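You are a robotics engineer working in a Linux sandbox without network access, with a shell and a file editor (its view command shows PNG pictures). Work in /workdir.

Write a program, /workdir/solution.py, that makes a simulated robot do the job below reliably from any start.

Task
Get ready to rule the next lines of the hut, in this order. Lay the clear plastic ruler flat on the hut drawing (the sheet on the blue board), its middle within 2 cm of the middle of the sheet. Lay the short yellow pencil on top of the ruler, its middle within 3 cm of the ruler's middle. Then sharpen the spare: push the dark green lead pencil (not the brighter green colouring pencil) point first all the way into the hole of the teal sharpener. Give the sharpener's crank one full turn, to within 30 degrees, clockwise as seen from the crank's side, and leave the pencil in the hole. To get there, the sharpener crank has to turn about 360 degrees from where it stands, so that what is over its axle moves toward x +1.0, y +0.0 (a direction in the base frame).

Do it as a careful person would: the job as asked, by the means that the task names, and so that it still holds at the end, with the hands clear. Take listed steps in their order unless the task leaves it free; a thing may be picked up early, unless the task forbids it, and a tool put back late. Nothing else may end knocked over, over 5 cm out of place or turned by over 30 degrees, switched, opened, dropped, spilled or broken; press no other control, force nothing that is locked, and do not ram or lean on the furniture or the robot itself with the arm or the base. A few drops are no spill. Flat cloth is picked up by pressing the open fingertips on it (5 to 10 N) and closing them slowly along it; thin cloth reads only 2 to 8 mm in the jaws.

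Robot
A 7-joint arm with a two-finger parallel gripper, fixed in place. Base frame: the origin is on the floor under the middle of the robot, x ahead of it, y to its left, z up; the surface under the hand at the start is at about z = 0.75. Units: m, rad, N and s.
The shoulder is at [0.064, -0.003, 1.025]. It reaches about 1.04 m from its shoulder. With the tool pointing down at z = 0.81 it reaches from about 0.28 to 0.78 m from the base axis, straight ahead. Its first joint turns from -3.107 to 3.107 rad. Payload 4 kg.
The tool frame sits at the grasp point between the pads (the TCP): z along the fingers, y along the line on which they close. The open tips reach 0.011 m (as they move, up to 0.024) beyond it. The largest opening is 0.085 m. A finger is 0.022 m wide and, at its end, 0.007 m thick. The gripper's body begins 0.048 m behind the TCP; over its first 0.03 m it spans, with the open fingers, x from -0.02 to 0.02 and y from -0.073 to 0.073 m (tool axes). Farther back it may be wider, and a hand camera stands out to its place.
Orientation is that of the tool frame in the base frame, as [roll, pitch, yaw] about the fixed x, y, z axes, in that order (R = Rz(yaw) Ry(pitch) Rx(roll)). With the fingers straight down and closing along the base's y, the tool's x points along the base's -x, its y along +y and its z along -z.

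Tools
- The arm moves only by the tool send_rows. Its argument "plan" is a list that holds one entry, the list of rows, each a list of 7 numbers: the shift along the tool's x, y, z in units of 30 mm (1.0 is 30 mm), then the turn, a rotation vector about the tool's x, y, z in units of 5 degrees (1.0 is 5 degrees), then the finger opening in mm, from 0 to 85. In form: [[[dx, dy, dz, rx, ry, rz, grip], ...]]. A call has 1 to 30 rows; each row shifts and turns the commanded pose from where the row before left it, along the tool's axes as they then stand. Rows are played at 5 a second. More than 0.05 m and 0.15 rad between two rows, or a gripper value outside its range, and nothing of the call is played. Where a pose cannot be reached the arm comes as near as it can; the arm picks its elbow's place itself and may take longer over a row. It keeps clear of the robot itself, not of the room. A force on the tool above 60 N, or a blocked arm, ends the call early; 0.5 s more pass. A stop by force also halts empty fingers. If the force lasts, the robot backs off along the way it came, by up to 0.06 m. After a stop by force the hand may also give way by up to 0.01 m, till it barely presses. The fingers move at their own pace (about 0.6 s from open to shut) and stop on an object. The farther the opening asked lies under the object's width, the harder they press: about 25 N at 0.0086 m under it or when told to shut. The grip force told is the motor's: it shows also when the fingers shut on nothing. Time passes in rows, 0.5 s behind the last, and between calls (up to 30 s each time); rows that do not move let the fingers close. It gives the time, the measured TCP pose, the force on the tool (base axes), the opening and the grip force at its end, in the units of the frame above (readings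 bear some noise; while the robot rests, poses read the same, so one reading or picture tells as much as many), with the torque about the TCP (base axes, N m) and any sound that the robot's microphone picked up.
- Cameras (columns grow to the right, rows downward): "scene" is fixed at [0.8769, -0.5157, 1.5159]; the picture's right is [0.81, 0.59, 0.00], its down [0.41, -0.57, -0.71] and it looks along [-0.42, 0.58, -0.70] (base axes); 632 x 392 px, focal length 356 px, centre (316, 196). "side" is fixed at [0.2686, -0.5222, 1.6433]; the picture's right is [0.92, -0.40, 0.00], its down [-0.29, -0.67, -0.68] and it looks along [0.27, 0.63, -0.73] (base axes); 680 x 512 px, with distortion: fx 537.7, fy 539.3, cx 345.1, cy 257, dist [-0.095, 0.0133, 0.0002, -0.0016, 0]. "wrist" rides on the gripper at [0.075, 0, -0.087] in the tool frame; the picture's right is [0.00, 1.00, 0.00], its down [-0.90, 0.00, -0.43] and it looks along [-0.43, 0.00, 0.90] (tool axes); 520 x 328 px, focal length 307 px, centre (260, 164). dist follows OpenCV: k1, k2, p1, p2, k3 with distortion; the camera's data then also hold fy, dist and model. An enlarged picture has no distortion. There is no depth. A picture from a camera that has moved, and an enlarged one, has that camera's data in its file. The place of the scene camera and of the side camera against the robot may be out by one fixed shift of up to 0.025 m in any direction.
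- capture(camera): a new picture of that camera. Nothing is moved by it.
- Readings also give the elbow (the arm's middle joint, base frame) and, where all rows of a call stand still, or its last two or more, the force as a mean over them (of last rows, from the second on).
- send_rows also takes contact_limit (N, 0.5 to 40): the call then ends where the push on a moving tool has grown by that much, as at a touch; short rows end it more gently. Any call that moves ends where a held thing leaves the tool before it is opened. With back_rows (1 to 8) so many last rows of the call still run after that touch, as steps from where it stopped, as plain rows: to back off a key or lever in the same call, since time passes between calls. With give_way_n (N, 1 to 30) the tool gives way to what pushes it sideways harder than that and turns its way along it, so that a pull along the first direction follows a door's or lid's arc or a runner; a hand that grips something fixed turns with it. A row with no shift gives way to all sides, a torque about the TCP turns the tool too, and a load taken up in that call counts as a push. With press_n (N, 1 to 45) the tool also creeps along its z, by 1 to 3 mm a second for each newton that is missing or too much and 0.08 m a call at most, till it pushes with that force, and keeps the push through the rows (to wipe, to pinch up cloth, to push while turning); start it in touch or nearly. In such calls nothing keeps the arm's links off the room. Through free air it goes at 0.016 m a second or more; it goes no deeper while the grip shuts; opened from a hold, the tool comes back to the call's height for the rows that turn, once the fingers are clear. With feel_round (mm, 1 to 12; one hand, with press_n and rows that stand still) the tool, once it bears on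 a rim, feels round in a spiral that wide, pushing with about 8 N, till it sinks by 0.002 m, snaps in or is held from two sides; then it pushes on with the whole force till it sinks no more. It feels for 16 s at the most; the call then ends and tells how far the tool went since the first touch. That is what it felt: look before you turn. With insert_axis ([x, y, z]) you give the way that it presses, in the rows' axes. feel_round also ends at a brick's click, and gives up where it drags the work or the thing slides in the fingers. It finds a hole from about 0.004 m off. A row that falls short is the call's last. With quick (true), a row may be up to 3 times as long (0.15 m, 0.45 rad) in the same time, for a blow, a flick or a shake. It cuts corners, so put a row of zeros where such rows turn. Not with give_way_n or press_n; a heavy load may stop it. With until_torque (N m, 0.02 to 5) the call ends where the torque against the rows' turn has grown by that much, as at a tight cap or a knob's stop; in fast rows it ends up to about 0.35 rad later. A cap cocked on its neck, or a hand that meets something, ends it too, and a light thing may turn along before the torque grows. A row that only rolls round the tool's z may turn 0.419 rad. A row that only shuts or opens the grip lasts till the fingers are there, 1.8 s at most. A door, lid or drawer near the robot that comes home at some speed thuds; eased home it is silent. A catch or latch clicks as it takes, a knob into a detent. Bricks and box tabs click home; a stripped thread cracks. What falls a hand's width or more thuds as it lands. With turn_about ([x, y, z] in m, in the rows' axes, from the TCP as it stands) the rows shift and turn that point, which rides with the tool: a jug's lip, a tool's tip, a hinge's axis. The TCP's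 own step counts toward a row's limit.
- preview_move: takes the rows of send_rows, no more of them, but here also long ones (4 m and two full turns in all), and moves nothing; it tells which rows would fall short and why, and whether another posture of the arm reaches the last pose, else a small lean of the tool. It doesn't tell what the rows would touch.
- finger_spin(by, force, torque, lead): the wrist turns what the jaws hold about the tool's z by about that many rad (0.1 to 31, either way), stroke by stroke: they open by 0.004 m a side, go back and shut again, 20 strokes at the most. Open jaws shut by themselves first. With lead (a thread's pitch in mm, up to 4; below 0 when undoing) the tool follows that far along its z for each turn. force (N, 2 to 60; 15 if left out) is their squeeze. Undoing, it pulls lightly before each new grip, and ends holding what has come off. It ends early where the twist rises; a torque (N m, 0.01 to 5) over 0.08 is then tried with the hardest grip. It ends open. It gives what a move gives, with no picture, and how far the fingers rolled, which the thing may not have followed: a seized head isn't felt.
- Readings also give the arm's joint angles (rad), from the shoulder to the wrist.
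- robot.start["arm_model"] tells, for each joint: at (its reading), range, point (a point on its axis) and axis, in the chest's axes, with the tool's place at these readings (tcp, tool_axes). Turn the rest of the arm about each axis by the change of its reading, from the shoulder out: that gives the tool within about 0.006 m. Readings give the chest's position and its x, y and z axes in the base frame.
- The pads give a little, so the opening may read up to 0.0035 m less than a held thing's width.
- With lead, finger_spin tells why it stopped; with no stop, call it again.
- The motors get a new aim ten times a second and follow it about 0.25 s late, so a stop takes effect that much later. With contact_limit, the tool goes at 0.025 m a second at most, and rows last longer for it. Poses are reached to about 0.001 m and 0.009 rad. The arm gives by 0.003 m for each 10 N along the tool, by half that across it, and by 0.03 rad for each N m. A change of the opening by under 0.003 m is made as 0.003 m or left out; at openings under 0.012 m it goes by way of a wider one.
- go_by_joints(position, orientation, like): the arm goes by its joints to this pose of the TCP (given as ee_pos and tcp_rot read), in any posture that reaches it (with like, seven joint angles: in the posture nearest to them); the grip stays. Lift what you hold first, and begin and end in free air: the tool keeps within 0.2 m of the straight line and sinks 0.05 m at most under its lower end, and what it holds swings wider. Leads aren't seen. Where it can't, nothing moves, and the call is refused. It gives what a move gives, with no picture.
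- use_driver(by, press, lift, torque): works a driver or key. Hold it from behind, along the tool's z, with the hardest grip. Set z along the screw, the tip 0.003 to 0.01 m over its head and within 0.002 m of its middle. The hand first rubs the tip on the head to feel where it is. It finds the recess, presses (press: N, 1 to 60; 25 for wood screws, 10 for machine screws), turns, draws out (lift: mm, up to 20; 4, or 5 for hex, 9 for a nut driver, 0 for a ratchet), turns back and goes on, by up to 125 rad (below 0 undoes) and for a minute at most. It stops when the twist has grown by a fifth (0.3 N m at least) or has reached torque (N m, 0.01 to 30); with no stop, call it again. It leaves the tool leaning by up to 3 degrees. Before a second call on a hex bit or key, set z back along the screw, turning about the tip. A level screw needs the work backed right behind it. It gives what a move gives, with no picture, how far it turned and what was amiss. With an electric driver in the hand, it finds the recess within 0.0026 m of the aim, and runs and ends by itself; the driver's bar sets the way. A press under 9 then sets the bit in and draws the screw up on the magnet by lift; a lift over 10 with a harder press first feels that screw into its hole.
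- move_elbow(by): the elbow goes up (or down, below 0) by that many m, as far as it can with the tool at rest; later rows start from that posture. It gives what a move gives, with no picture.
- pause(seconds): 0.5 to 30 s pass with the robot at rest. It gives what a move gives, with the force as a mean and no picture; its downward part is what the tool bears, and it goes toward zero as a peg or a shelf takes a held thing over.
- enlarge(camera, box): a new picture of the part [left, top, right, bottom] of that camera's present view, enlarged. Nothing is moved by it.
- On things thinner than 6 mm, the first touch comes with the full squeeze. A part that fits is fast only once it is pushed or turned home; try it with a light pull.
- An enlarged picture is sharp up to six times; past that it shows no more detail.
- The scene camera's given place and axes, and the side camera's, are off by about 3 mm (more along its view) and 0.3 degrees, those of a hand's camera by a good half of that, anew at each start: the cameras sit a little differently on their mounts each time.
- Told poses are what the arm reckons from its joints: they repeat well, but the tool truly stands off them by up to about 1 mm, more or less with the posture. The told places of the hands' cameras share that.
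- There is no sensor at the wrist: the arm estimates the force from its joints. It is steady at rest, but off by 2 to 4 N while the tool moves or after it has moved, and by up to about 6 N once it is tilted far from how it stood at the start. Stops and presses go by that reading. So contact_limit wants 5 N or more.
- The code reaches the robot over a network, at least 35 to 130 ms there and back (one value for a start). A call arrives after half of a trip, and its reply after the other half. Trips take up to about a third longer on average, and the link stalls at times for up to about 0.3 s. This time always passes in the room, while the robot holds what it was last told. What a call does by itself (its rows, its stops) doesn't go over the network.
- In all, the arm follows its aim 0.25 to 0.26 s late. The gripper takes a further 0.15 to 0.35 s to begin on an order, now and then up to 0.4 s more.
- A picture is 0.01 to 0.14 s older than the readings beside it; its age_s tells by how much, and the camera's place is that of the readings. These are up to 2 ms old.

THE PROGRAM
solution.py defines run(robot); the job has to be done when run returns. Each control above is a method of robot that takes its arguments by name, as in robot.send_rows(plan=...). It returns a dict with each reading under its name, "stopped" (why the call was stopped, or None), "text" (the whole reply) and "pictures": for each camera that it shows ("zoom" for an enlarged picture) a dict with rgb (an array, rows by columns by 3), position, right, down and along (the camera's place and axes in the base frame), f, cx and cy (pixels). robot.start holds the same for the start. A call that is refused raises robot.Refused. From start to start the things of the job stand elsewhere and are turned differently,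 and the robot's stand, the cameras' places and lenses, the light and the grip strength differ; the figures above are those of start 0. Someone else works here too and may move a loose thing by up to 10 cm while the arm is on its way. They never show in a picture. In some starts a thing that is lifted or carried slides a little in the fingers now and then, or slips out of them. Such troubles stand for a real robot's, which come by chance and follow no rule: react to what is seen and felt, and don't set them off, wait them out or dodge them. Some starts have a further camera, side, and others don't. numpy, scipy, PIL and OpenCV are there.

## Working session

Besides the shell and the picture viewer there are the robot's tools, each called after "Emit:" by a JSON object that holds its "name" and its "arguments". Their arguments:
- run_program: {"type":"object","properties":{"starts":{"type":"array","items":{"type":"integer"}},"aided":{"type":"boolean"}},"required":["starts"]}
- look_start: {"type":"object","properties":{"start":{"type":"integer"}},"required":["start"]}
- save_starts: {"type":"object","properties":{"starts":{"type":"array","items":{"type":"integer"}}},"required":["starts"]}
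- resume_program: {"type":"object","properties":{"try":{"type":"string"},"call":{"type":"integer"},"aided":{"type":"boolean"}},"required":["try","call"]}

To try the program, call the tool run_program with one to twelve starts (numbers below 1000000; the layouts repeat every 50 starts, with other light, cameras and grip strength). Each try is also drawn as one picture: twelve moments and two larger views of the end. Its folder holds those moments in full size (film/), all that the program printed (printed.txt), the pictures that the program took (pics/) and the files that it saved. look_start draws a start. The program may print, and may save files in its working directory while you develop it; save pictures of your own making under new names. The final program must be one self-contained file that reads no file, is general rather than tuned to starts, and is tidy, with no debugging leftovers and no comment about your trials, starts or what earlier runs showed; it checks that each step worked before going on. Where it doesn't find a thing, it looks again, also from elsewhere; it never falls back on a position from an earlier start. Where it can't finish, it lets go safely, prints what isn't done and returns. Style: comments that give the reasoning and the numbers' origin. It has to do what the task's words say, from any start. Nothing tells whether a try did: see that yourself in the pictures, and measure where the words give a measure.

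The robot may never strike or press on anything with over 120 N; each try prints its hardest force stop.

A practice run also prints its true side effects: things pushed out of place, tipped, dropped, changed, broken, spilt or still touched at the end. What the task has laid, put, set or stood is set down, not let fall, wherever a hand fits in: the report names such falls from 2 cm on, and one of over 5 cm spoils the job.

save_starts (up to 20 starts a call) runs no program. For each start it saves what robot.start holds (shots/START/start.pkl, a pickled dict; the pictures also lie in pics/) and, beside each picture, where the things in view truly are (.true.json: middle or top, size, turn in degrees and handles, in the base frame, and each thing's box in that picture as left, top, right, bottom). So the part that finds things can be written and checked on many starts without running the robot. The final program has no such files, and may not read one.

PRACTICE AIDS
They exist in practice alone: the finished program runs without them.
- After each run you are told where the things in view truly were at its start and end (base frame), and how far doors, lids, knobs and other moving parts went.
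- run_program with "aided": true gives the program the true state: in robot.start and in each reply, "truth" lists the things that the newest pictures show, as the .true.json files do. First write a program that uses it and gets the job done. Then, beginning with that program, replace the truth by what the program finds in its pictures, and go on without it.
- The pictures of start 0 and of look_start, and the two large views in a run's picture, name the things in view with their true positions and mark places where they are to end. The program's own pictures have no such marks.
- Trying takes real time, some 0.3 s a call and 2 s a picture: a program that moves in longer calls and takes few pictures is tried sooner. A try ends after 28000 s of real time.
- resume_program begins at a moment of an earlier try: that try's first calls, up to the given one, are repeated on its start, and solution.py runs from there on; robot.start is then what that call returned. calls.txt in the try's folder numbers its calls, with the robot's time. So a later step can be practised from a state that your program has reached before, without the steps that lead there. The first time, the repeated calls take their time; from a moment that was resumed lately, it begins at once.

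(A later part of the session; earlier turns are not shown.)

Emit:
{"name": "run_program", "arguments": {"starts": [333,334,335,336,337,338,339,340,341]}}

```text
start 333: the program ran to its end; ended at 255 s after 157 calls; force stops 0; side effects: none; picture: runs/041_start333/film.png
truly, at the start (base frame, m): clear ruler middle [0.369, 0.166, 0.751], turned 0.0 degrees; green writing pad top [0.61, 0.448, 0.763], turned -90.0 degrees; short yellow pencil middle [0.249, 0.494, 0.754], turned -90.0 degrees; green soft lead pencil middle [0.335, -0.169, 0.754], turned 155.0 degrees; hole of the pencil sharpener top [0.6, -0.246, 0.824], turned -90.0 degrees; sharpener crank middle [0.6, -0.297, 0.8], turned to 0.0 degrees (shut 0.0, open 360.0); long set square middle [0.549, -0.116, 0.751], turned -86.0 degrees
truly, at the end (base frame, m): clear ruler middle [0.606, 0.454, 0.764], turned 1.0 degrees; green writing pad top [0.61, 0.448, 0.763], turned -90.0 degrees; short yellow pencil middle [0.599, 0.453, 0.768], turned -179.0 degrees; green soft lead pencil middle [0.6, -0.171, 0.821], turned -90.0 degrees; hole of the pencil sharpener top [0.6, -0.246, 0.824], turned -90.0 degrees; sharpener crank middle [0.598, -0.297, 0.8], turned to 365.5 degrees (shut 0.0, open 360.0); long set square middle [0.549, -0.116, 0.751], turned -86.0 degrees; shavings drawer middle [0.6, -0.236, 0.768], slid to 0.0 (shut 0.0, open 0.05); even-sided set square middle [0.633, 0.014, 0.751], turned -86.0 degrees; green wax crayon middle [0.783, -0.136, 0.759], turned 0.0 degrees; red wax crayon middle [0.783, -0.09, 0.759], turned -2.0 degrees; yellow wax crayon middle [0.787, -0.113, 0.759], turned 2.0 degrees; blue wax crayon middle [0.787, -0.159, 0.759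], turned -2.0 degrees; brown wax crayon middle [0.783, -0.182, 0.759], turned 2.0 degrees; orange crayon tray middle [0.785, -0.15, 0.757], turned -90.0 degrees; pink wax crayon middle [0.787, -0.205, 0.759], turned 0.0 degrees
truly, parts that move: sharpener crank turns from 0 (shut) to 360 (open) degrees: 0 at the start, -0.7 to 365.5 on the way, 365.5 at the end; shavings drawer slides from 0 (shut) to 50 (open) mm: 0 at the start, 0 to 0 on the way, 0 at the end; ink pad lid turns from 0 (shut) to 170 (open) degrees: 170 at the start, 170 to 170 on the way, 170 at the end
Done.

start 334: the program ran to its end; ended at 227 s after 135 calls; force stops 0; side effects: none; picture: runs/041_start334/film.png
truly, at the start (base frame, m): clear ruler middle [0.305, 0.256, 0.751], turned 0.0 degrees; green writing pad top [0.66, 0.548, 0.763], turned -90.0 degrees; short yellow pencil middle [0.458, 0.746, 0.754], turned -90.0 degrees; green soft lead pencil middle [0.437, 0.239, 0.754], turned 85.0 degrees; hole of the pencil sharpener top [0.65, -0.146, 0.824], turned -90.0 degrees; sharpener crank middle [0.65, -0.197, 0.8], turned to 0.0 degrees (shut 0.0, open 360.0)
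truly, at the end (base frame, m): clear ruler middle [0.656, 0.548, 0.764], turned 0.0 degrees; green writing pad top [0.66, 0.548, 0.763], turned -90.0 degrees; short yellow pencil middle [0.652, 0.55, 0.768], turned -178.0 degrees; green soft lead pencil middle [0.65, -0.071, 0.821], turned -90.0 degrees; hole of the pencil sharpener top [0.65, -0.146, 0.824], turned -90.0 degrees; sharpener crank middle [0.649, -0.197, 0.8], turned to 363.3 degrees (shut 0.0, open 360.0); long set square middle [0.599, -0.016, 0.751], turned -86.0 degrees; shavings drawer middle [0.65, -0.136, 0.768], slid to 0.0 (shut 0.0, open 0.05); even-sided set square middle [0.683, 0.114, 0.751], turned -86.0 degrees; green wax crayon middle [0.833, -0.036, 0.759], turned 0.0 degrees; red wax crayon middle [0.833, 0.01, 0.759], turned -2.0 degrees; yellow wax crayon middle [0.837, -0.013, 0.759], turned 2.0 degrees; brown wax crayon middle [0.833, -0.082, 0.759], turned 2.0 degrees; blue wax crayon middle [0.837, -0.059, 0.759], turned -2.0 degrees; orange crayon tray middle [0.835, -0.05, 0.757], turned -90.0 degrees; pink wax crayon middle [0.837, -0.105, 0.759], turned 0.0 degrees
truly, parts that move: sharpener crank turns from 0 (shut) to 360 (open) degrees: 0 at the start, 0 to 363.4 on the way, 363.3 at the end; shavings drawer slides from 0 (shut) to 50 (open) mm: 0 at the start, 0 to 0 on the way, 0 at the end; ink pad lid turns from 0 (shut) to 170 (open) degrees: 170 at the start, 170 to 170 on the way, 170 at the end; lamp shade turns from -50 (shut) to 50 (open) degrees: -0 at the start, -0 to -0 on the way, -0 at the end; watercolour box lid turns from 0 (shut) to 115 (open) degrees: 115 at the start, 115 to 115 on the way, 115 at the end
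Done.

start 335: the program ran to its end; ended at 241 s after 135 calls; force stops 0; side effects: none; picture: runs/041_start335/film.png
truly, at the start (base frame, m): clear ruler middle [0.356, 0.226, 0.751], turned 0.0 degrees; green writing pad top [0.61, 0.498, 0.763], turned -90.0 degrees; short yellow pencil middle [0.463, 0.472, 0.754], turned -90.0 degrees; green soft lead pencil middle [0.492, 0.111, 0.754], turned 68.0 degrees; hole of the pencil sharpener top [0.6, -0.196, 0.824], turned -90.0 degrees; sharpener crank middle [0.6, -0.247, 0.8], turned to 0.0 degrees (shut 0.0, open 360.0); ink pad middle [0.634, -0.56, 0.855], turned -90.0 degrees
truly, at the end (base frame, m): clear ruler middle [0.603, 0.5, 0.764], turned -1.0 degrees; green writing pad top [0.61, 0.498, 0.763], turned -90.0 degrees; short yellow pencil middle [0.61, 0.494, 0.768], turned 0.0 degrees; green soft lead pencil middle [0.599, -0.121, 0.821], turned -89.0 degrees; hole of the pencil sharpener top [0.6, -0.196, 0.824], turned -90.0 degrees; sharpener crank middle [0.597, -0.247, 0.8], turned to 367.1 degrees (shut 0.0, open 360.0); long set square middle [0.549, -0.066, 0.751], turned -86.0 degrees; shavings drawer middle [0.6, -0.186, 0.768], slid to 0.0 (shut 0.0, open 0.05); even-sided set square middle [0.633, 0.064, 0.751], turned -86.0 degrees; green wax crayon middle [0.783, -0.086, 0.759], turned 0.0 degrees; red wax crayon middle [0.783, -0.04, 0.759], turned -2.0 degrees; yellow wax crayon middle [0.787, -0.063, 0.759], turned 2.0 degrees; blue wax crayon middle [0.787, -0.109, 0.759], turned -2.0 degrees; brown wax crayon middle [0.783, -0.132, 0.759], turned 2.0 degrees; orange crayon tray middle [0.785, -0.1, 0.757], turned -90.0 degrees; pink wax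 crayon middle [0.787, -0.155, 0.759], turned 0.0 degrees
truly, parts that move: sharpener crank turns from 0 (shut) to 360 (open) degrees: 0 at the start, 0 to 367.2 on the way, 367.1 at the end; ink pad lid turns from 0 (shut) to 170 (open) degrees: 170 at the start, 170 to 170 on the way, 170 at the end; shavings drawer slides from 0 (shut) to 50 (open) mm: 0 at the start, 0 to 0 on the way, 0 at the end; lamp shade turns from -50 (shut) to 50 (open) degrees: -0 at the start, -0 to -0 on the way, -0 at the end
Done.

start 336: the program ran to its end; ended at 238 s after 142 calls; force stops 0; side effects: none; picture: runs/041_start336/film.png
truly, at the start (base frame, m): clear ruler middle [0.368, 0.21, 0.751], turned 0.0 degrees; green writing pad top [0.61, 0.498, 0.763], turned -90.0 degrees; short yellow pencil middle [0.402, 0.549, 0.754], turned -90.0 degrees; green soft lead pencil middle [0.291, -0.022, 0.754], turned -110.0 degrees; hole of the pencil sharpener top [0.6, -0.196, 0.824], turned -90.0 degrees; sharpener crank middle [0.6, -0.247, 0.8], turned to 0.0 degrees (shut 0.0, open 360.0)
truly, at the end (base frame, m): clear ruler middle [0.603, 0.498, 0.764], turned 0.0 degrees; green writing pad top [0.61, 0.498, 0.763], turned -90.0 degrees; short yellow pencil middle [0.605, 0.493, 0.768], turned 1.0 degrees; green soft lead pencil middle [0.6, -0.121, 0.821], turned -90.0 degrees; hole of the pencil sharpener top [0.6, -0.196, 0.824], turned -90.0 degrees; sharpener crank middle [0.599, -0.247, 0.8], turned to 361.1 degrees (shut 0.0, open 360.0); long set square middle [0.549, -0.066, 0.751], turned -86.0 degrees; shavings drawer middle [0.6, -0.186, 0.768], slid to 0.0 (shut 0.0, open 0.05); even-sided set square middle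 [0.633, 0.064, 0.751], turned -86.0 degrees; green wax crayon middle [0.783, -0.086, 0.759], turned 0.0 degrees; red wax crayon middle [0.783, -0.04, 0.759], turned -2.0 degrees; yellow wax crayon middle [0.787, -0.063, 0.759], turned 2.0 degrees; blue wax crayon middle [0.787, -0.109, 0.759], turned -2.0 degrees; brown wax crayon middle [0.783, -0.132, 0.759], turned 2.0 degrees; orange crayon tray middle [0.785, -0.1, 0.757], turned -90.0 degrees; pink wax crayon middle [0.787, -0.155, 0.759], turned 0.0 degrees
truly, parts that move: sharpener crank turns from 0 (shut) to 360 (open) degrees: 0 at the start, -2 to 361.2 on the way, 361.1 at the end; lamp shade turns from -50 (shut) to 50 (open) degrees: -0 at the start, -0 to -0 on the way, -0 at the end; shavings drawer slides from 0 (shut) to 50 (open) mm: 0 at the start, 0 to 0 on the way, 0 at the end; ink pad lid turns from 0 (shut) to 170 (open) degrees: 170 at the start, 170 to 170 on the way, 170 at the end
Done.

start 337: the program ran to its end; ended at 229 s after 134 calls; force stops 0; side effects: none; picture: runs/041_start337/film.png
truly, at the start (base frame, m): clear ruler middle [0.275, 0.27, 0.751], turned 0.0 degrees; green writing pad top [0.61, 0.498, 0.763], turned -90.0 degrees; short yellow pencil middle [0.206, 0.505, 0.754], turned -90.0 degrees; green soft lead pencil middle [0.351, -0.136, 0.754], turned -25.0 degrees; hole of the pencil sharpener top [0.6, -0.196, 0.824], turned -90.0 degrees; sharpener crank middle [0.6, -0.247, 0.8], turned to 0.0 degrees (shut 0.0, open 360.0); white eraser middle [0.53, 0.245, 0.756], turned -65.0 degrees; even-sided set square middle [0.633, 0.064, 0.751], turned -86.0 degrees; protractor middle [0.636, 0.197, 0.751], turned -98.0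 degrees; long set square middle [0.549, -0.066, 0.751], turned -86.0 degrees
truly, at the end (base frame, m): clear ruler middle [0.607, 0.502, 0.764], turned -1.0 degrees; green writing pad top [0.61, 0.498, 0.763], turned -90.0 degrees; short yellow pencil middle [0.612, 0.504, 0.768], turned 0.0 degrees; green soft lead pencil middle [0.601, -0.121, 0.821], turned -91.0 degrees; hole of the pencil sharpener top [0.6, -0.196, 0.824], turned -90.0 degrees; sharpener crank middle [0.599, -0.247, 0.8], turned to 363.3 degrees (shut 0.0, open 360.0); long set square middle [0.549, -0.066, 0.751], turned -86.0 degrees; shavings drawer middle [0.6, -0.186, 0.768], slid to 0.0 (shut 0.0, open 0.05); even-sided set square middle [0.633, 0.064, 0.751], turned -86.0 degrees; green wax crayon middle [0.783, -0.086, 0.759], turned 0.0 degrees; red wax crayon middle [0.783, -0.04, 0.759], turned -2.0 degrees; yellow wax crayon middle [0.787, -0.063, 0.759], turned 2.0 degrees; blue wax crayon middle [0.787, -0.109, 0.759], turned -2.0 degrees; brown wax crayon middle [0.783, -0.132, 0.759], turned 2.0 degrees; orange crayon tray middle [0.785, -0.1, 0.757], turned -90.0 degrees; pink wax crayon middle [0.787, -0.155, 0.759], turned 0.0 degrees
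truly, parts that move: sharpener crank turns from 0 (shut) to 360 (open) degrees: 0 at the start, -0.8 to 363.4 on the way, 363.3 at the end; lamp shade turns from -50 (shut) to 50 (open) degrees: -0 at the start, -0 to -0 on the way, -0 at the end; shavings drawer slides from 0 (shut) to 50 (open) mm: 0 at the start, 0 to 0 on the way, 0 at the end; ink pad lid turns from 0 (shut) to 170 (open) degrees: 170 at the start, 170 to 170 on the way, 170 at the end
Done.

start 338: the program ran to its end; ended at 222 s after 140 calls; force stops 0; side effects: none; picture: runs/041_start338/film.png
truly, at the start (base frame, m): clear ruler middle [0.503, 0.034, 0.751], turned -45.0 degrees; green writing pad top [0.924, -0.008, 0.763], turned -135.0 degrees; short yellow pencil middle [0.687, -0.001, 0.754], turned -135.0 degrees; green soft lead pencil middle [0.323, -0.139, 0.754], turned -53.0 degrees; hole of the pencil sharpener top [0.427, -0.492, 0.824], turned -135.0 degrees; sharpener crank middle [0.391, -0.528, 0.8], turned to 0.0 degrees (shut 0.0, open 360.0); long set square middle [0.483, -0.364, 0.751], turned -131.0 degrees; even-sided set square middle [0.635, -0.331, 0.751], turned -131.0 degrees; white eraser middle [0.689, -0.131, 0.756], turned -110.0 degrees; protractor middle [0.731, -0.24, 0.751], turned -143.0 degrees; shavings drawer middle [0.434, -0.485, 0.768], slid to 0.0 (shut 0.0, open 0.05); red coloured pencil middle [0.745, -0.365, 0.758], turned 44.0 degrees; orange coloured pencil middle [0.754, -0.383, 0.758], turned 45.0 degrees
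truly, at the end (base frame, m): clear ruler middle [0.923, -0.001, 0.765], turned 1.0 degrees; green writing pad top [0.924, -0.008, 0.763], turned -135.0 degrees; short yellow pencil middle [0.919, -0.001, 0.769], turned 175.0 degrees; green soft lead pencil middle [0.48, -0.439, 0.821], turned -135.0 degrees; hole of the pencil sharpener top [0.427, -0.492, 0.824], turned -135.0 degrees; sharpener crank middle [0.39, -0.527, 0.8], turned to 363.8 degrees (shut 0.0, open 360.0); long set square middle [0.483, -0.364, 0.751], turned -131.0 degrees; shavings drawer middle [0.434, -0.485, 0.768], slid to 0.0 (shut 0.0, open 0.05); even-sided set square middle [0.635, -0.331, 0.751], turned -131.0 degrees; green wax crayon middle [0.634, -0.544, 0.759], turned -45.0 degrees; brown wax crayon middle [0.602, -0.576, 0.759], turned -43.0 degrees; blue wax crayon middle [0.621, -0.563, 0.759], turned -47.0 degrees; red wax crayon middle [0.667, -0.511, 0.759], turned -47.0 degrees; yellow wax crayon middle [0.653, -0.53, 0.759], turned -43.0 degrees; orange crayon tray middle [0.626, -0.555, 0.757], turned -135.0 degrees; pink wax crayon middle [0.588, -0.595, 0.759], turned -45.0 degrees
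truly, parts that move: sharpener crank turns from 0 (shut) to 360 (open) degrees: 0 at the start, 0 to 363.9 on the way, 363.8 at the end; shavings drawer slides from 0 (shut) to 50 (open) mm: 0 at the start, 0 to 0 on the way, 0 at the end; lamp shade turns from -50 (shut) to 50 (open) degrees: -0 at the start, -0 to -0 on the way, -0 at the end; ink pad lid turns from 0 (shut) to 170 (open) degrees: 170 at the start, 170 to 170 on the way, 170 at the end
Done.

start 339: the program ran to its end; ended at 244 s after 145 calls; force stops 0; side effects: none; picture: runs/041_start339/film.png
truly, at the start (base frame, m): clear ruler middle [0.399, 0.454, 0.751], turned 0.0 degrees; green writing pad top [0.61, 0.548, 0.763], turned -90.0 degrees; short yellow pencil middle [0.226, 0.737, 0.754], turned -90.0 degrees; green soft lead pencil middle [0.417, -0.059, 0.754], turned -154.0 degrees; hole of the pencil sharpener top [0.6, -0.146, 0.824], turned -90.0 degrees; sharpener crank middle [0.6, -0.197, 0.8], turned to 0.0 degrees (shut 0.0, open 360.0); white eraser middle [0.53, 0.295, 0.756], turned -65.0 degrees; even-sided set square middle [0.633, 0.114, 0.751], turned -86.0 degrees; protractor middle [0.636, 0.247, 0.751], turned -98.0 degrees; long set square middle [0.549, -0.016, 0.751], turned -86.0 degrees; red coloured pencil middle [0.735, 0.169, 0.758], turned 89.0 degrees; orange coloured pencil middle [0.754, 0.162, 0.758], turned 90.0 degrees; green coloured pencil middle [0.773, 0.166, 0.758], turned 91.0 degrees; wooden pencil tray middle [0.785, 0.165, 0.756], turned -90.0 degrees; blue coloured pencil middle [0.792, 0.169, 0.758], turned 89.0 degrees
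truly, at the end (base frame, m): clear ruler middle [0.607, 0.55, 0.764], turned 0.0 degrees; green writing pad top [0.61, 0.548, 0.763], turned -90.0 degrees; short yellow pencil middle [0.602, 0.547, 0.768], turned 179.0 degrees; green soft lead pencil middle [0.599, -0.071, 0.821], turned -89.0 degrees; hole of the pencil sharpener top [0.6, -0.146, 0.824], turned -90.0 degrees; sharpener crank middle [0.598, -0.197, 0.8], turned to 364.8 degrees (shut 0.0, open 360.0); long set square middle [0.549, -0.016, 0.751], turned -86.0 degrees; shavings drawer middle [0.6, -0.136, 0.768], slid to 0.0 (shut 0.0, open 0.05); even-sided set square middle [0.633, 0.114, 0.751], turned -86.0 degrees; green wax crayon middle [0.783, -0.036, 0.759], turned 0.0 degrees; red wax crayon middle [0.783, 0.01, 0.759], turned -2.0 degrees; brown wax crayon middle [0.783, -0.082, 0.759], turned 2.0 degrees; yellow wax crayon middle [0.787, -0.013, 0.759], turned 2.0 degrees; blue wax crayon middle [0.787, -0.059, 0.759], turned -2.0 degrees; orange crayon tray middle [0.785, -0.05, 0.757], turned -90.0 degrees; pink wax crayon middle [0.787, -0.105, 0.759], turned 0.0 degrees
truly, parts that move: sharpener crank turns from 0 (shut) to 360 (open) degrees: 0 at the start, 0 to 364.9 on the way, 364.8 at the end; right table drawer slides from 0 (shut) to 320 (open) mm: 0 at the start, 0 to 0 on the way, 0 at the end; lamp shade turns from -50 (shut) to 50 (open) degrees: -0 at the start, -0 to -0 on the way, -0 at the end; shavings drawer slides from 0 (shut) to 50 (open) mm: 0 at the start, 0 to 0 on the way, 0 at the end; ink pad lid turns from 0 (shut) to 170 (open) degrees: 170 at the start, 170 to 170 on the way, 170 at the end; left table drawer slides from 0 (shut) to 320 (open)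 mm: 0 at the start, 0 to 0 on the way, 0 at the end
Done.

start 340: the program ran to its end; ended at 242 s after 152 calls; force stops 0; side effects: none; picture: runs/041_start340/film.png
truly, at the start (base frame, m): clear ruler middle [0.312, 0.156, 0.751], turned 0.0 degrees; green writing pad top [0.61, 0.498, 0.763], turned -90.0 degrees; short yellow pencil middle [0.215, 0.528, 0.754], turned -90.0 degrees; green soft lead pencil middle [0.301, 0.026, 0.754], turned 147.0 degrees; hole of the pencil sharpener top [0.6, -0.196, 0.824], turned -90.0 degrees; sharpener crank middle [0.6, -0.247, 0.8], turned to 0.0 degrees (shut 0.0, open 360.0); white eraser middle [0.53, 0.245, 0.756], turned -65.0 degrees; protractor middle [0.636, 0.197, 0.751], turned -98.0 degrees; lamp shade middle [0.634, 0.542, 1.272], turned to -0.0 degrees (shut -50.0, open 50.0); even-sided set square middle [0.633, 0.064, 0.751], turned -86.0 degrees; drawing of the hut middle [0.605, 0.5, 0.763], its own corners [[0.71, 0.351, 0.763], [0.71, 0.648, 0.763], [0.5, 0.648, 0.763], [0.5, 0.351, 0.763]], 100% lying open; green writing pad middle [0.61, 0.498, 0.761], turned 93.0 degrees; blue lap board middle [0.618, 0.499, 0.755], turned 91.0 degrees; red coloured pencil middle [0.735, 0.119, 0.758], turned 89.0 degrees; orange coloured pencil middle [0.754, 0.112, 0.758], turned 90.0 degrees; long set square middle [0.549, -0.066, 0.751], turned -86.0 degrees
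truly, at the end (base frame, m): clear ruler middle [0.603, 0.499, 0.764], turned 0.0 degrees; green writing pad top [0.61, 0.498, 0.763], turned -90.0 degrees; short yellow pencil middle [0.613, 0.499, 0.768], turned 0.0 degrees; green soft lead pencil middle [0.6, -0.121, 0.821], turned -90.0 degrees; hole of the pencil sharpener top [0.6, -0.196, 0.824], turned -90.0 degrees; sharpener crank middle [0.599, -0.247, 0.8], turned to 363.0 degrees (shut 0.0, open 360.0); long set square middle [0.549, -0.066, 0.751], turned -86.0 degrees; shavings drawer middle [0.6, -0.186, 0.768], slid to 0.0 (shut 0.0, open 0.05); even-sided set square middle [0.633, 0.064, 0.751], turned -86.0 degrees; green wax crayon middle [0.783, -0.086, 0.759], turned 0.0 degrees; red wax crayon middle [0.783, -0.04, 0.759], turned -2.0 degrees; yellow wax crayon middle [0.787, -0.063, 0.759], turned 2.0 degrees; blue wax crayon middle [0.787, -0.109, 0.759], turned -2.0 degrees; brown wax crayon middle [0.783, -0.132, 0.759], turned 2.0 degrees; orange crayon tray middle [0.785, -0.1, 0.757], turned -90.0 degrees; pink wax crayon middle [0.787, -0.155, 0.759], turned 0.0 degrees
truly, parts that move: sharpener crank turns from 0 (shut) to 360 (open) degrees: 0 at the start, -1.1 to 363 on the way, 363 at the end; lamp shade turns from -50 (shut) to 50 (open) degrees: -0 at the start, -0 to -0 on the way, -0 at the end; right table drawer slides from 0 (shut) to 320 (open) mm: 0 at the start, 0 to 0 on the way, 0 at the end; shavings drawer slides from 0 (shut) to 50 (open) mm: 0 at the start, 0 to 0 on the way, 0 at the end; ink pad lid turns from 0 (shut) to 170 (open) degrees: 170 at the start, 170 to 170 on the way, 170 at the end; left table drawer slides from 0 (shut) to 320 (open) mm: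 0 at the start, 0 to 0 on the way, 0 at the end
Done.

start 341: the program ran to its end; ended at 262 s after 148 calls; force stops 0; side effects: none; picture: runs/041_start341/film.png
truly, at the start (base frame, m): clear ruler middle [0.447, 0.573, 0.751], turned 0.0 degrees; green writing pad top [0.66, 0.648, 0.763], turned -90.0 degrees; short yellow pencil middle [0.472, 0.654, 0.754], turned -90.0 degrees; green soft lead pencil middle [0.385, 0.261, 0.754], turned -167.0 degrees; hole of the pencil sharpener top [0.65, -0.046, 0.824], turned -90.0 degrees; sharpener crank middle [0.65, -0.097, 0.8], turned to 0.0 degrees (shut 0.0, open 360.0); long set square middle [0.599, 0.084, 0.751], turned -86.0 degrees; even-sided set square middle [0.683, 0.214, 0.751], turned -86.0 degrees; white eraser middle [0.58, 0.395, 0.756], turned -65.0 degrees; protractor middle [0.686, 0.347, 0.751], turned -98.0 degrees
truly, at the end (base frame, m): clear ruler middle [0.651, 0.648, 0.764], turned 47.0 degrees; green writing pad top [0.66, 0.647, 0.763], turned -90.0 degrees; short yellow pencil middle [0.647, 0.64, 0.768], turned -136.0 degrees; green soft lead pencil middle [0.651, 0.029, 0.821], turned -91.0 degrees; hole of the pencil sharpener top [0.65, -0.046, 0.824], turned -90.0 degrees; sharpener crank middle [0.648, -0.097, 0.8], turned to 365.6 degrees (shut 0.0, open 360.0); long set square middle [0.599, 0.084, 0.751], turned -86.0 degrees; shavings drawer middle [0.65, -0.036, 0.768], slid to 0.0 (shut 0.0, open 0.05); even-sided set square middle [0.683, 0.214, 0.751], turned -86.0 degrees; green wax crayon middle [0.833, 0.064, 0.759], turned 0.0 degrees; brown wax crayon middle [0.833, 0.018, 0.759], turned 2.0 degrees; blue wax crayon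 middle [0.837, 0.041, 0.759], turned -2.0 degrees; yellow wax crayon middle [0.837, 0.087, 0.759], turned 2.0 degrees; red wax crayon middle [0.833, 0.11, 0.759], turned -2.0 degrees; pink wax crayon middle [0.837, -0.005, 0.759], turned 0.0 degrees; orange crayon tray middle [0.835, 0.05, 0.757], turned -90.0 degrees
truly, parts that move: sharpener crank turns from 0 (shut) to 360 (open) degrees: 0 at the start, -0.4 to 365.8 on the way, 365.6 at the end; shavings drawer slides from 0 (shut) to 50 (open) mm: 0 at the start, 0 to 0 on the way, 0 at the end; ink pad lid turns from 0 (shut) to 170 (open) degrees: 170 at the start, 170 to 170 on the way, 170 at the end; dial turns from 0 (shut) to 355 (open) degrees: 0 at the start, 0 to 0 on the way, 0 at the end; lamp shade turns from -50 (shut) to 50 (open) degrees: -0 at the start, -0 to -0 on the way, -0 at the end
Done.
```

Emit:
{"name": "run_program", "arguments": {"starts": [342,343,344,345,346,347,348,349]}}

```text
start 342: the program ran to its end; ended at 247 s after 140 calls; force stops 0; side effects: none; picture: runs/042_start342/film.png
truly, at the start (base frame, m): clear ruler middle [0.391, 0.276, 0.751], turned 0.0 degrees; green writing pad top [0.61, 0.498, 0.763], turned -90.0 degrees; green soft lead pencil middle [0.413, 0.16, 0.754], turned 85.0 degrees; hole of the pencil sharpener top [0.6, -0.196, 0.824], turned -90.0 degrees; sharpener crank middle [0.6, -0.247, 0.8], turned to 0.0 degrees (shut 0.0, open 360.0); long set square middle [0.549, -0.066, 0.751], turned -86.0 degrees; even-sided set square middle [0.633, 0.064, 0.751], turned -86.0 degrees; white eraser middle [0.53, 0.245, 0.756], turned -65.0 degrees; protractor middle [0.636, 0.197, 0.751], turned -98.0 degrees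; shavings drawer middle [0.6, -0.186, 0.768], slid to 0.0 (shut 0.0, open 0.05); red coloured pencil middle [0.735, 0.119, 0.758], turned 89.0 degrees; orange coloured pencil middle [0.754, 0.112, 0.758], turned 90.0 degrees; green coloured pencil middle [0.773, 0.116, 0.758], turned 91.0 degrees
truly, at the end (base frame, m): clear ruler middle [0.603, 0.504, 0.764], turned 1.0 degrees; green writing pad top [0.61, 0.498, 0.763], turned -90.0 degrees; short yellow pencil middle [0.607, 0.499, 0.769], turned 3.0 degrees; green soft lead pencil middle [0.599, -0.121, 0.821], turned -89.0 degrees; hole of the pencil sharpener top [0.6, -0.196, 0.824], turned -90.0 degrees; sharpener crank middle [0.599, -0.247, 0.8], turned to 362.2 degrees (shut 0.0, open 360.0); long set square middle [0.549, -0.066, 0.751], turned -86.0 degrees; shavings drawer middle [0.6, -0.186, 0.768], slid to 0.0 (shut 0.0, open 0.05); even-sided set square middle [0.633, 0.064, 0.751], turned -86.0 degrees; green wax crayon middle [0.783, -0.086, 0.759], turned 0.0 degrees; red wax crayon middle [0.783, -0.04, 0.759], turned -2.0 degrees; yellow wax crayon middle [0.787, -0.063, 0.759], turned 2.0 degrees; blue wax crayon middle [0.787, -0.109, 0.759], turned -2.0 degrees; brown wax crayon middle [0.783, -0.132, 0.759], turned 2.0 degrees; orange crayon tray middle [0.785, -0.1, 0.757], turned -90.0 degrees; pink wax crayon middle [0.787, -0.155, 0.759], turned 0.0 degrees
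truly, parts that move: sharpener crank turns from 0 (shut) to 360 (open) degrees: 0 at the start, -1.2 to 362.3 on the way, 362.2 at the end; shavings drawer slides from 0 (shut) to 50 (open) mm: 0 at the start, 0 to 0 on the way, 0 at the end; ink pad lid turns from 0 (shut) to 170 (open) degrees: 170 at the start, 170 to 170 on the way, 170 at the end; lamp shade turns from -50 (shut) to 50 (open) degrees: -0 at the start, -0 to -0 on the way, -0 at the end
Done.

start 343: the program ran to its end; ended at 230 s after 139 calls; force stops 0; side effects: none; picture: runs/042_start343/film.png
truly, at the start (base frame, m): clear ruler middle [0.304, 0.385, 0.751], turned 0.0 degrees; green writing pad top [0.61, 0.398, 0.763], turned -90.0 degrees; short yellow pencil middle [0.37, 0.586, 0.754], turned -90.0 degrees; green soft lead pencil middle [0.3, -0.199, 0.754], turned -114.0 degrees; hole of the pencil sharpener top [0.6, -0.296, 0.824], turned -90.0 degrees; sharpener crank middle [0.6, -0.347, 0.8], turned to 0.0 degrees (shut 0.0, open 360.0); lamp shade middle [0.634, 0.442, 1.272], turned to -0.0 degrees (shut -50.0, open 50.0); white eraser middle [0.53, 0.145, 0.756], turned -65.0 degrees; drawing of the hut middle [0.605, 0.4, 0.763], its own corners [[0.71, 0.251, 0.763], [0.71, 0.548, 0.763], [0.5, 0.548, 0.763], [0.5, 0.251, 0.763]], 100% lying open; green writing pad middle [0.61, 0.398, 0.761], turned 93.0 degrees; blue lap board middle [0.618, 0.399, 0.755], turned 91.0 degrees
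truly, at the end (base frame, m): clear ruler middle [0.597, 0.399, 0.764], turned 0.0 degrees; green writing pad top [0.61, 0.398, 0.763], turned -90.0 degrees; short yellow pencil middle [0.595, 0.397, 0.768], turned -180.0 degrees; green soft lead pencil middle [0.599, -0.221, 0.821], turned -89.0 degrees; hole of the pencil sharpener top [0.6, -0.296, 0.824], turned -90.0 degrees; sharpener crank middle [0.598, -0.347, 0.8], turned to 364.9 degrees (shut 0.0, open 360.0); long set square middle [0.549, -0.166, 0.751], turned -86.0 degrees; shavings drawer middle [0.6, -0.286, 0.768], slid to 0.0 (shut 0.0, open 0.05); even-sided set square middle [0.633, -0.036, 0.751], turned -86.0 degrees; green wax crayon middle [0.783, -0.186, 0.759], turned 0.0 degrees; red wax crayon middle [0.783, -0.14, 0.759], turned -2.0 degrees; yellow wax crayon middle [0.787, -0.163, 0.759], turned 2.0 degrees; blue wax crayon middle [0.787, -0.209, 0.759], turned -2.0 degrees; brown wax crayon middle [0.783, -0.232, 0.759], turned 2.0 degrees; orange crayon tray middle [0.785, -0.2, 0.757], turned -90.0 degrees; pink wax crayon middle [0.787, -0.255, 0.759], turned 0.0 degrees
truly, parts that move: sharpener crank turns from 0 (shut) to 360 (open) degrees: 0 at the start, 0 to 364.9 on the way, 364.9 at the end; lamp shade turns from -50 (shut) to 50 (open) degrees: -0 at the start, -0 to -0 on the way, -0 at the end; shavings drawer slides from 0 (shut) to 50 (open) mm: 0 at the start, 0 to 0 on the way, 0 at the end; watercolour box lid turns from 0 (shut) to 115 (open) degrees: 115 at the start, 115 to 115 on the way, 115 at the end
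Done.

start 344: the program ran to its end; ended at 240 s after 147 calls; force stops 0; side effects: none; picture: runs/042_start344/film.png
truly, at the start (base frame, m): clear ruler middle [0.285, 0.171, 0.751], turned 0.0 degrees; green writing pad top [0.61, 0.398, 0.763], turned -90.0 degrees; short yellow pencil middle [0.393, 0.336, 0.754], turned -90.0 degrees; green soft lead pencil middle [0.258, -0.109, 0.754], turned -42.0 degrees; hole of the pencil sharpener top [0.6, -0.296, 0.824], turned -90.0 degrees; sharpener crank middle [0.6, -0.347, 0.8], turned to 0.0 degrees (shut 0.0, open 360.0); shavings drawer middle [0.6, -0.286, 0.768], slid to 0.0 (shut 0.0, open 0.05); long set square middle [0.549, -0.166, 0.751], turned -86.0 degrees
truly, at the end (base frame, m): clear ruler middle [0.606, 0.395, 0.764], turned 0.0 degrees; green writing pad top [0.61, 0.398, 0.763], turned -90.0 degrees; short yellow pencil middle [0.602, 0.393, 0.768], turned 180.0 degrees; green soft lead pencil middle [0.6, -0.221, 0.821], turned -90.0 degrees; hole of the pencil sharpener top [0.6, -0.296, 0.824], turned -90.0 degrees; sharpener crank middle [0.598, -0.347, 0.8], turned to 363.5 degrees (shut 0.0, open 360.0); long set square middle [0.549, -0.166, 0.751], turned -86.0 degrees; shavings drawer middle [0.6, -0.286, 0.768], slid to 0.0 (shut 0.0, open 0.05); even-sided set square middle [0.633, -0.036, 0.751], turned -86.0 degrees; green wax crayon middle [0.783, -0.186, 0.759], turned 0.0 degrees; red wax crayon middle [0.783, -0.14, 0.759], turned -2.0 degrees; yellow wax crayon middle [0.787, -0.163, 0.759], turned 2.0 degrees; blue wax crayon middle [0.787, -0.209, 0.759], turned -2.0 degrees; brown wax crayon middle [0.783, -0.232, 0.759], turned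 2.0 degrees; orange crayon tray middle [0.785, -0.2, 0.757], turned -90.0 degrees; pink wax crayon middle [0.787, -0.255, 0.759], turned 0.0 degrees
truly, parts that move: sharpener crank turns from 0 (shut) to 360 (open) degrees: 0 at the start, -0.4 to 363.5 on the way, 363.5 at the end; shavings drawer slides from 0 (shut) to 50 (open) mm: 0 at the start, 0 to 0 on the way, 0 at the end; lamp shade turns from -50 (shut) to 50 (open) degrees: -0 at the start, -0 to -0 on the way, -0 at the end; ink pad lid turns from 0 (shut) to 170 (open) degrees: 170 at the start, 170 to 170 on the way, 170 at the end
Done.

start 345: the program ran to its end; ended at 268 s after 165 calls; force stops 0; side effects: none; picture: runs/042_start345/film.png
truly, at the start (base frame, m): clear ruler middle [0.337, 0.278, 0.751], turned 0.0 degrees; green writing pad top [0.66, 0.548, 0.763], turned -90.0 degrees; short yellow pencil middle [0.527, 0.525, 0.754], turned -90.0 degrees; green soft lead pencil middle [0.466, 0.394, 0.754], turned -98.0 degrees; hole of the pencil sharpener top [0.65, -0.146, 0.824], turned -90.0 degrees; sharpener crank middle [0.65, -0.197, 0.8], turned to 0.0 degrees (shut 0.0, open 360.0)
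truly, at the end (base frame, m): clear ruler middle [0.656, 0.552, 0.764], turned 0.0 degrees; green writing pad top [0.66, 0.548, 0.763], turned -90.0 degrees; short yellow pencil middle [0.647, 0.552, 0.768], turned 180.0 degrees; green soft lead pencil middle [0.65, -0.071, 0.821], turned -91.0 degrees; hole of the pencil sharpener top [0.65, -0.146, 0.824], turned -90.0 degrees; sharpener crank middle [0.648, -0.197, 0.8], turned to 365.0 degrees (shut 0.0, open 360.0); long set square middle [0.599, -0.016, 0.751], turned -86.0 degrees; shavings drawer middle [0.65, -0.136, 0.768], slid to 0.0 (shut 0.0, open 0.05); even-sided set square middle [0.683, 0.114, 0.751], turned -86.0 degrees; green wax crayon middle [0.833, -0.036, 0.759], turned 0.0 degrees; red wax crayon middle [0.833, 0.01, 0.759], turned -2.0 degrees; yellow wax crayon middle [0.837, -0.013, 0.759], turned 2.0 degrees; brown wax crayon middle [0.833, -0.082, 0.759], turned 2.0 degrees; blue wax crayon middle [0.837, -0.059, 0.759], turned -2.0 degrees; orange crayon tray middle [0.835, -0.05, 0.757], turned -90.0 degrees; pink wax crayon middle [0.837, -0.105, 0.759], turned 0.0 degrees
truly, parts that move: sharpener crank turns from 0 (shut) to 360 (open) degrees: 0 at the start, 0 to 365 on the way, 365 at the end; ink pad lid turns from 0 (shut) to 170 (open) degrees: 170 at the start, 170 to 170 on the way, 170 at the end; shavings drawer slides from 0 (shut) to 50 (open) mm: 0 at the start, 0 to 0 on the way, 0 at the end
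Done.

start 346: the program ran to its end; ended at 306 s after 190 calls; force stops 0; side effects: none; picture: runs/042_start346/film.png
truly, at the start (base frame, m): clear ruler middle [0.51, 0.312, 0.751], turned 0.0 degrees; green writing pad top [0.61, 0.498, 0.763], turned -90.0 degrees; short yellow pencil middle [0.413, 0.453, 0.754], turned -90.0 degrees; green soft lead pencil middle [0.236, 0.135, 0.754], turned -78.0 degrees; hole of the pencil sharpener top [0.6, -0.196, 0.824], turned -90.0 degrees; sharpener crank middle [0.6, -0.247, 0.8], turned to 0.0 degrees (shut 0.0, open 360.0); long set square middle [0.549, -0.066, 0.751], turned -86.0 degrees; shavings drawer middle [0.6, -0.186, 0.768], slid to 0.0 (shut 0.0, open 0.05); even-sided set square middle [0.633, 0.064, 0.751], turned -86.0 degrees; brown wax crayon middle [0.783, -0.132, 0.759], turned 2.0 degrees; green wax crayon middle [0.783, -0.086, 0.759], turned 0.0 degrees; blue wax crayon middle [0.787, -0.109, 0.759], turned -2.0 degrees
truly, at the end (base frame, m): clear ruler middle [0.603, 0.5, 0.764], turned 0.0 degrees; green writing pad top [0.61, 0.498, 0.763], turned -90.0 degrees; short yellow pencil middle [0.614, 0.505, 0.768], turned 0.0 degrees; green soft lead pencil middle [0.601, -0.121, 0.822], turned -91.0 degrees; hole of the pencil sharpener top [0.6, -0.196, 0.824], turned -90.0 degrees; sharpener crank middle [0.597, -0.247, 0.8], turned to 367.3 degrees (shut 0.0, open 360.0); long set square middle [0.549, -0.066, 0.751], turned -86.0 degrees; shavings drawer middle [0.6, -0.186, 0.768], slid to 0.0 (shut 0.0, open 0.05); even-sided set square middle [0.633, 0.064, 0.751], turned -86.0 degrees; green wax crayon middle [0.783, -0.086, 0.759], turned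 0.0 degrees; red wax crayon middle [0.783, -0.04, 0.759], turned -2.0 degrees; yellow wax crayon middle [0.787, -0.063, 0.759], turned 2.0 degrees; blue wax crayon middle [0.787, -0.109, 0.759], turned -2.0 degrees; brown wax crayon middle [0.783, -0.132, 0.759], turned 2.0 degrees; orange crayon tray middle [0.785, -0.1, 0.757], turned -90.0 degrees; pink wax crayon middle [0.787, -0.155, 0.759], turned 0.0 degrees
truly, parts that move: sharpener crank turns from 0 (shut) to 360 (open) degrees: 0 at the start, -1.1 to 367.3 on the way, 367.3 at the end; shavings drawer slides from 0 (shut) to 50 (open) mm: 0 at the start, 0 to 0 on the way, 0 at the end; ink pad lid turns from 0 (shut) to 170 (open) degrees: 170 at the start, 170 to 170 on the way, 170 at the end
Done.

start 347: the program ran to its end; ended at 239 s after 141 calls; force stops 0; side effects: none; picture: runs/042_start347/film.png
truly, at the start (base frame, m): clear ruler middle [0.366, 0.331, 0.751], turned 0.0 degrees; green writing pad top [0.66, 0.548, 0.763], turned -90.0 degrees; short yellow pencil middle [0.508, 0.368, 0.754], turned -90.0 degrees; green soft lead pencil middle [0.465, -0.092, 0.754], turned 68.0 degrees; hole of the pencil sharpener top [0.65, -0.146, 0.824], turned -90.0 degrees; sharpener crank middle [0.65, -0.197, 0.8], turned to 0.0 degrees (shut 0.0, open 360.0); white eraser middle [0.58, 0.295, 0.756], turned -65.0 degrees
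truly, at the end (base frame, m): clear ruler middle [0.657, 0.55, 0.764], turned 1.0 degrees; green writing pad top [0.66, 0.548, 0.763], turned -90.0 degrees; short yellow pencil middle [0.654, 0.549, 0.768], turned -179.0 degrees; green soft lead pencil middle [0.651, -0.071, 0.821], turned -91.0 degrees; hole of the pencil sharpener top [0.65, -0.146, 0.824], turned -90.0 degrees; sharpener crank middle [0.649, -0.197, 0.8], turned to 362.9 degrees (shut 0.0, open 360.0); long set square middle [0.599, -0.016, 0.751], turned -86.0 degrees; shavings drawer middle [0.65, -0.136, 0.768], slid to 0.0 (shut 0.0, open 0.05); even-sided set square middle [0.683, 0.114, 0.751], turned -86.0 degrees; green wax crayon middle [0.833, -0.036, 0.759], turned 0.0 degrees; red wax crayon middle [0.833, 0.01, 0.759], turned -2.0 degrees; yellow wax crayon middle [0.837, -0.013, 0.759], turned 2.0 degrees; brown wax crayon middle [0.833, -0.082, 0.759], turned 2.0 degrees; blue wax crayon middle [0.837, -0.059, 0.759], turned -2.0 degrees; orange crayon tray middle [0.835, -0.05, 0.757], turned -90.0 degrees; pink wax crayon middle [0.837, -0.105, 0.759], turned 0.0 degrees
truly, parts that move: sharpener crank turns from 0 (shut) to 360 (open) degrees: 0 at the start, 0 to 362.9 on the way, 362.9 at the end; shavings drawer slides from 0 (shut) to 50 (open) mm: 0 at the start, 0 to 0 on the way, 0 at the end; ink pad lid turns from 0 (shut) to 170 (open) degrees: 170 at the start, 170 to 170 on the way, 170 at the end
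Done.

start 348: the program ran to its end; ended at 260 s after 143 calls; force stops 0; side effects: none; picture: runs/042_start348/film.png
truly, at the start (base frame, m): clear ruler middle [0.461, 0.446, 0.751], turned 0.0 degrees; green writing pad top [0.66, 0.648, 0.763], turned -90.0 degrees; short yellow pencil middle [0.39, 0.73, 0.754], turned -90.0 degrees; green soft lead pencil middle [0.501, 0.171, 0.754], turned 170.0 degrees; hole of the pencil sharpener top [0.65, -0.046, 0.824], turned -90.0 degrees; sharpener crank middle [0.65, -0.097, 0.8], turned to 0.0 degrees (shut 0.0, open 360.0)
truly, at the end (base frame, m): clear ruler middle [0.651, 0.652, 0.764], turned 49.0 degrees; green writing pad top [0.66, 0.648, 0.763], turned -90.0 degrees; short yellow pencil middle [0.65, 0.645, 0.768], turned -129.0 degrees; green soft lead pencil middle [0.65, 0.029, 0.821], turned -90.0 degrees; hole of the pencil sharpener top [0.65, -0.046, 0.824], turned -90.0 degrees; sharpener crank middle [0.648, -0.097, 0.8], turned to 363.7 degrees (shut 0.0, open 360.0); long set square middle [0.599, 0.084, 0.751], turned -86.0 degrees; shavings drawer middle [0.65, -0.036, 0.768], slid to 0.0 (shut 0.0, open 0.05); even-sided set square middle [0.683, 0.214, 0.751], turned -86.0 degrees; green wax crayon middle [0.833, 0.064, 0.759], turned 0.0 degrees; brown wax crayon middle [0.833, 0.018, 0.759], turned 2.0 degrees; blue wax crayon middle [0.837, 0.041, 0.759], turned -2.0 degrees; yellow wax crayon middle [0.837, 0.087, 0.759], turned 2.0 degrees; red wax crayon middle [0.833, 0.11, 0.759], turned -2.0 degrees; pink wax crayon middle [0.837, -0.005, 0.759], turned 0.0 degrees; orange crayon tray middle [0.835, 0.05, 0.757], turned -90.0 degrees
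truly, parts that move: sharpener crank turns from 0 (shut) to 360 (open) degrees: 0 at the start, -1.8 to 363.7 on the way, 363.7 at the end; ink pad lid turns from 0 (shut) to 170 (open) degrees: 170 at the start, 170 to 170 on the way, 170 at the end; shavings drawer slides from 0 (shut) to 50 (open) mm: 0 at the start, 0 to 0 on the way, 0 at the end; lamp shade turns from -50 (shut) to 50 (open) degrees: -0 at the start, -0 to -0 on the way, -0 at the end; dial turns from 0 (shut) to 355 (open) degrees: 0 at the start, 0 to 0 on the way, 0 at the end
Done.

start 349: the program ran to its end; ended at 254 s after 139 calls; force stops 0; side effects: none; picture: runs/042_start349/film.png
truly, at the start (base frame, m): clear ruler middle [0.271, 0.166, 0.751], turned 0.0 degrees; green writing pad top [0.61, 0.498, 0.763], turned -90.0 degrees; short yellow pencil middle [0.275, 0.573, 0.754], turned -90.0 degrees; green soft lead pencil middle [0.351, 0.028, 0.754], turned 102.0 degrees; hole of the pencil sharpener top [0.6, -0.196, 0.824], turned -90.0 degrees; sharpener crank middle [0.6, -0.247, 0.8], turned to 0.0 degrees (shut 0.0, open 360.0); ink pad middle [0.634, -0.56, 0.855], turned -90.0 degrees; long set square middle [0.549, -0.066, 0.751], turned -86.0 degrees; ink pad lid middle [0.709, -0.56, 0.867], turned to 170.0 degrees (shut 0.0, open 170.0)
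truly, at the end (base frame, m): clear ruler middle [0.606, 0.502, 0.764], turned 2.0 degrees; green writing pad top [0.61, 0.498, 0.763], turned -90.0 degrees; short yellow pencil middle [0.61, 0.499, 0.768], turned 0.0 degrees; green soft lead pencil middle [0.6, -0.121, 0.821], turned -90.0 degrees; hole of the pencil sharpener top [0.6, -0.196, 0.824], turned -90.0 degrees; sharpener crank middle [0.6, -0.247, 0.8], turned to 361.0 degrees (shut 0.0, open 360.0); long set square middle [0.549, -0.066, 0.751], turned -86.0 degrees; shavings drawer middle [0.6, -0.186, 0.768], slid to 0.0 (shut 0.0, open 0.05); even-sided set square middle [0.633, 0.064, 0.751], turned -86.0 degrees; green wax crayon middle [0.783, -0.086, 0.759], turned 0.0 degrees; red wax crayon middle [0.783, -0.04, 0.759], turned -2.0 degrees; yellow wax crayon middle [0.787, -0.063, 0.759], turned 2.0 degrees; blue wax crayon middle [0.787, -0.109, 0.759], turned -2.0 degrees; brown wax crayon middle [0.783, -0.132, 0.759], turned 2.0 degrees; orange crayon tray middle [0.785, -0.1, 0.757], turned -90.0 degrees; pink wax crayon middle [0.787, -0.155, 0.759], turned 0.0 degrees
truly, parts that move: sharpener crank turns from 0 (shut) to 360 (open) degrees: 0 at the start, 0 to 361 on the way, 361 at the end; ink pad lid turns from 0 (shut) to 170 (open) degrees: 170 at the start, 170 to 170 on the way, 170 at the end; shavings drawer slides from 0 (shut) to 50 (open) mm: 0 at the start, 0 to 0 on the way, 0 at the end; right table drawer slides from 0 (shut) to 320 (open) mm: 0 at the start, 0 to 0 on the way, 0 at the end; lamp shade turns from -50 (shut) to 50 (open) degrees: -0 at the start, -0 to -0 on the way, -0 at the end; left table drawer slides from 0 (shut) to 320 (open) mm: 0 at the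 start, 0 to 0 on the way, 0 at the end
Done.
```

```bash
cd /workdir; python br.py runs/04[12]* | sed 's/survey sh measure sh//; s/turn turn ru sh ye out=-[45][09]$//'
```

```text
041_start333  ru slide ru slide ru carry ru sh ye take STOP81:row 12: the held thing left the to !!81:it slipped out of the fingers ye take ye out=None@108 gr take out=-49 
041_start334  ru slide ru carry ru sh ye take ye out=None@84 gr take out=-48 
041_start335  ru slide ru carry ru sh ye take ye out=None@83 gr take out=-49 
041_start336  ru slide ru slide ru carry ru sh ye take ye out=None@93 gr take out=-50 
041_start337  ru slide ru carry ru sh ye take ye out=None@85 gr take out=-49 
041_start338  ru slide ru carry ru sh ye take ye out=None@86 gr take out=-49 
041_start339  ru slide ru slide ru carry ru sh ye take ye out=None@91 gr take out=-49 
041_start340  ru slide ru carry ru sh ye take STOP72:row 14: the held thing left the to !!72:it slipped out of the fingers ye take ye out=None@101 gr take out=-49 
041_start341  ru slide ru slide ru carry ru sh ye take ye out=None@99 gr take out=-50 
042_start342  ru slide ru slide ru carry ru sh ye take ye out=None@91 gr take out=-50 
042_start343  ru slide ru carry STOP50:row 5: the held thing left the too !!50:it slipped out of the fingers ru sh !!58:the ruler fell where it cannot b ru sh ye take ye out=None@85 gr take out=-49 
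042_start344  ru slide ru slide ru carry ru sh ye take ye out=None@92 gr take out=-48 
042_start345  ru slide ru@44(0.83 [0, 0]) carry STOP51:row 9: the held thing left the too !!51:it slipped out of the fingers ru slide ru carry ru sh ye take ye out=None@110 gr take out=-50 
042_start346  ru slide ru slide ru slide ru slide ru carry ru sh ye take STOP100:row 4: the held thing left the too !!100:it slipped out of the fingers ye take !!109:it is no longer where it was ye take ye out=None@138 gr take out=-50 
042_start347  ru slide ru carry ru sh ye take ye out=None@85 gr take out=-50 
042_start348  ru slide ru slide ru carry ru sh ye take ye out=None@95 gr take out=-49 
042_start349  ru slide ru carry ru sh ye take ye out=None@84 gr take out=-49 
```

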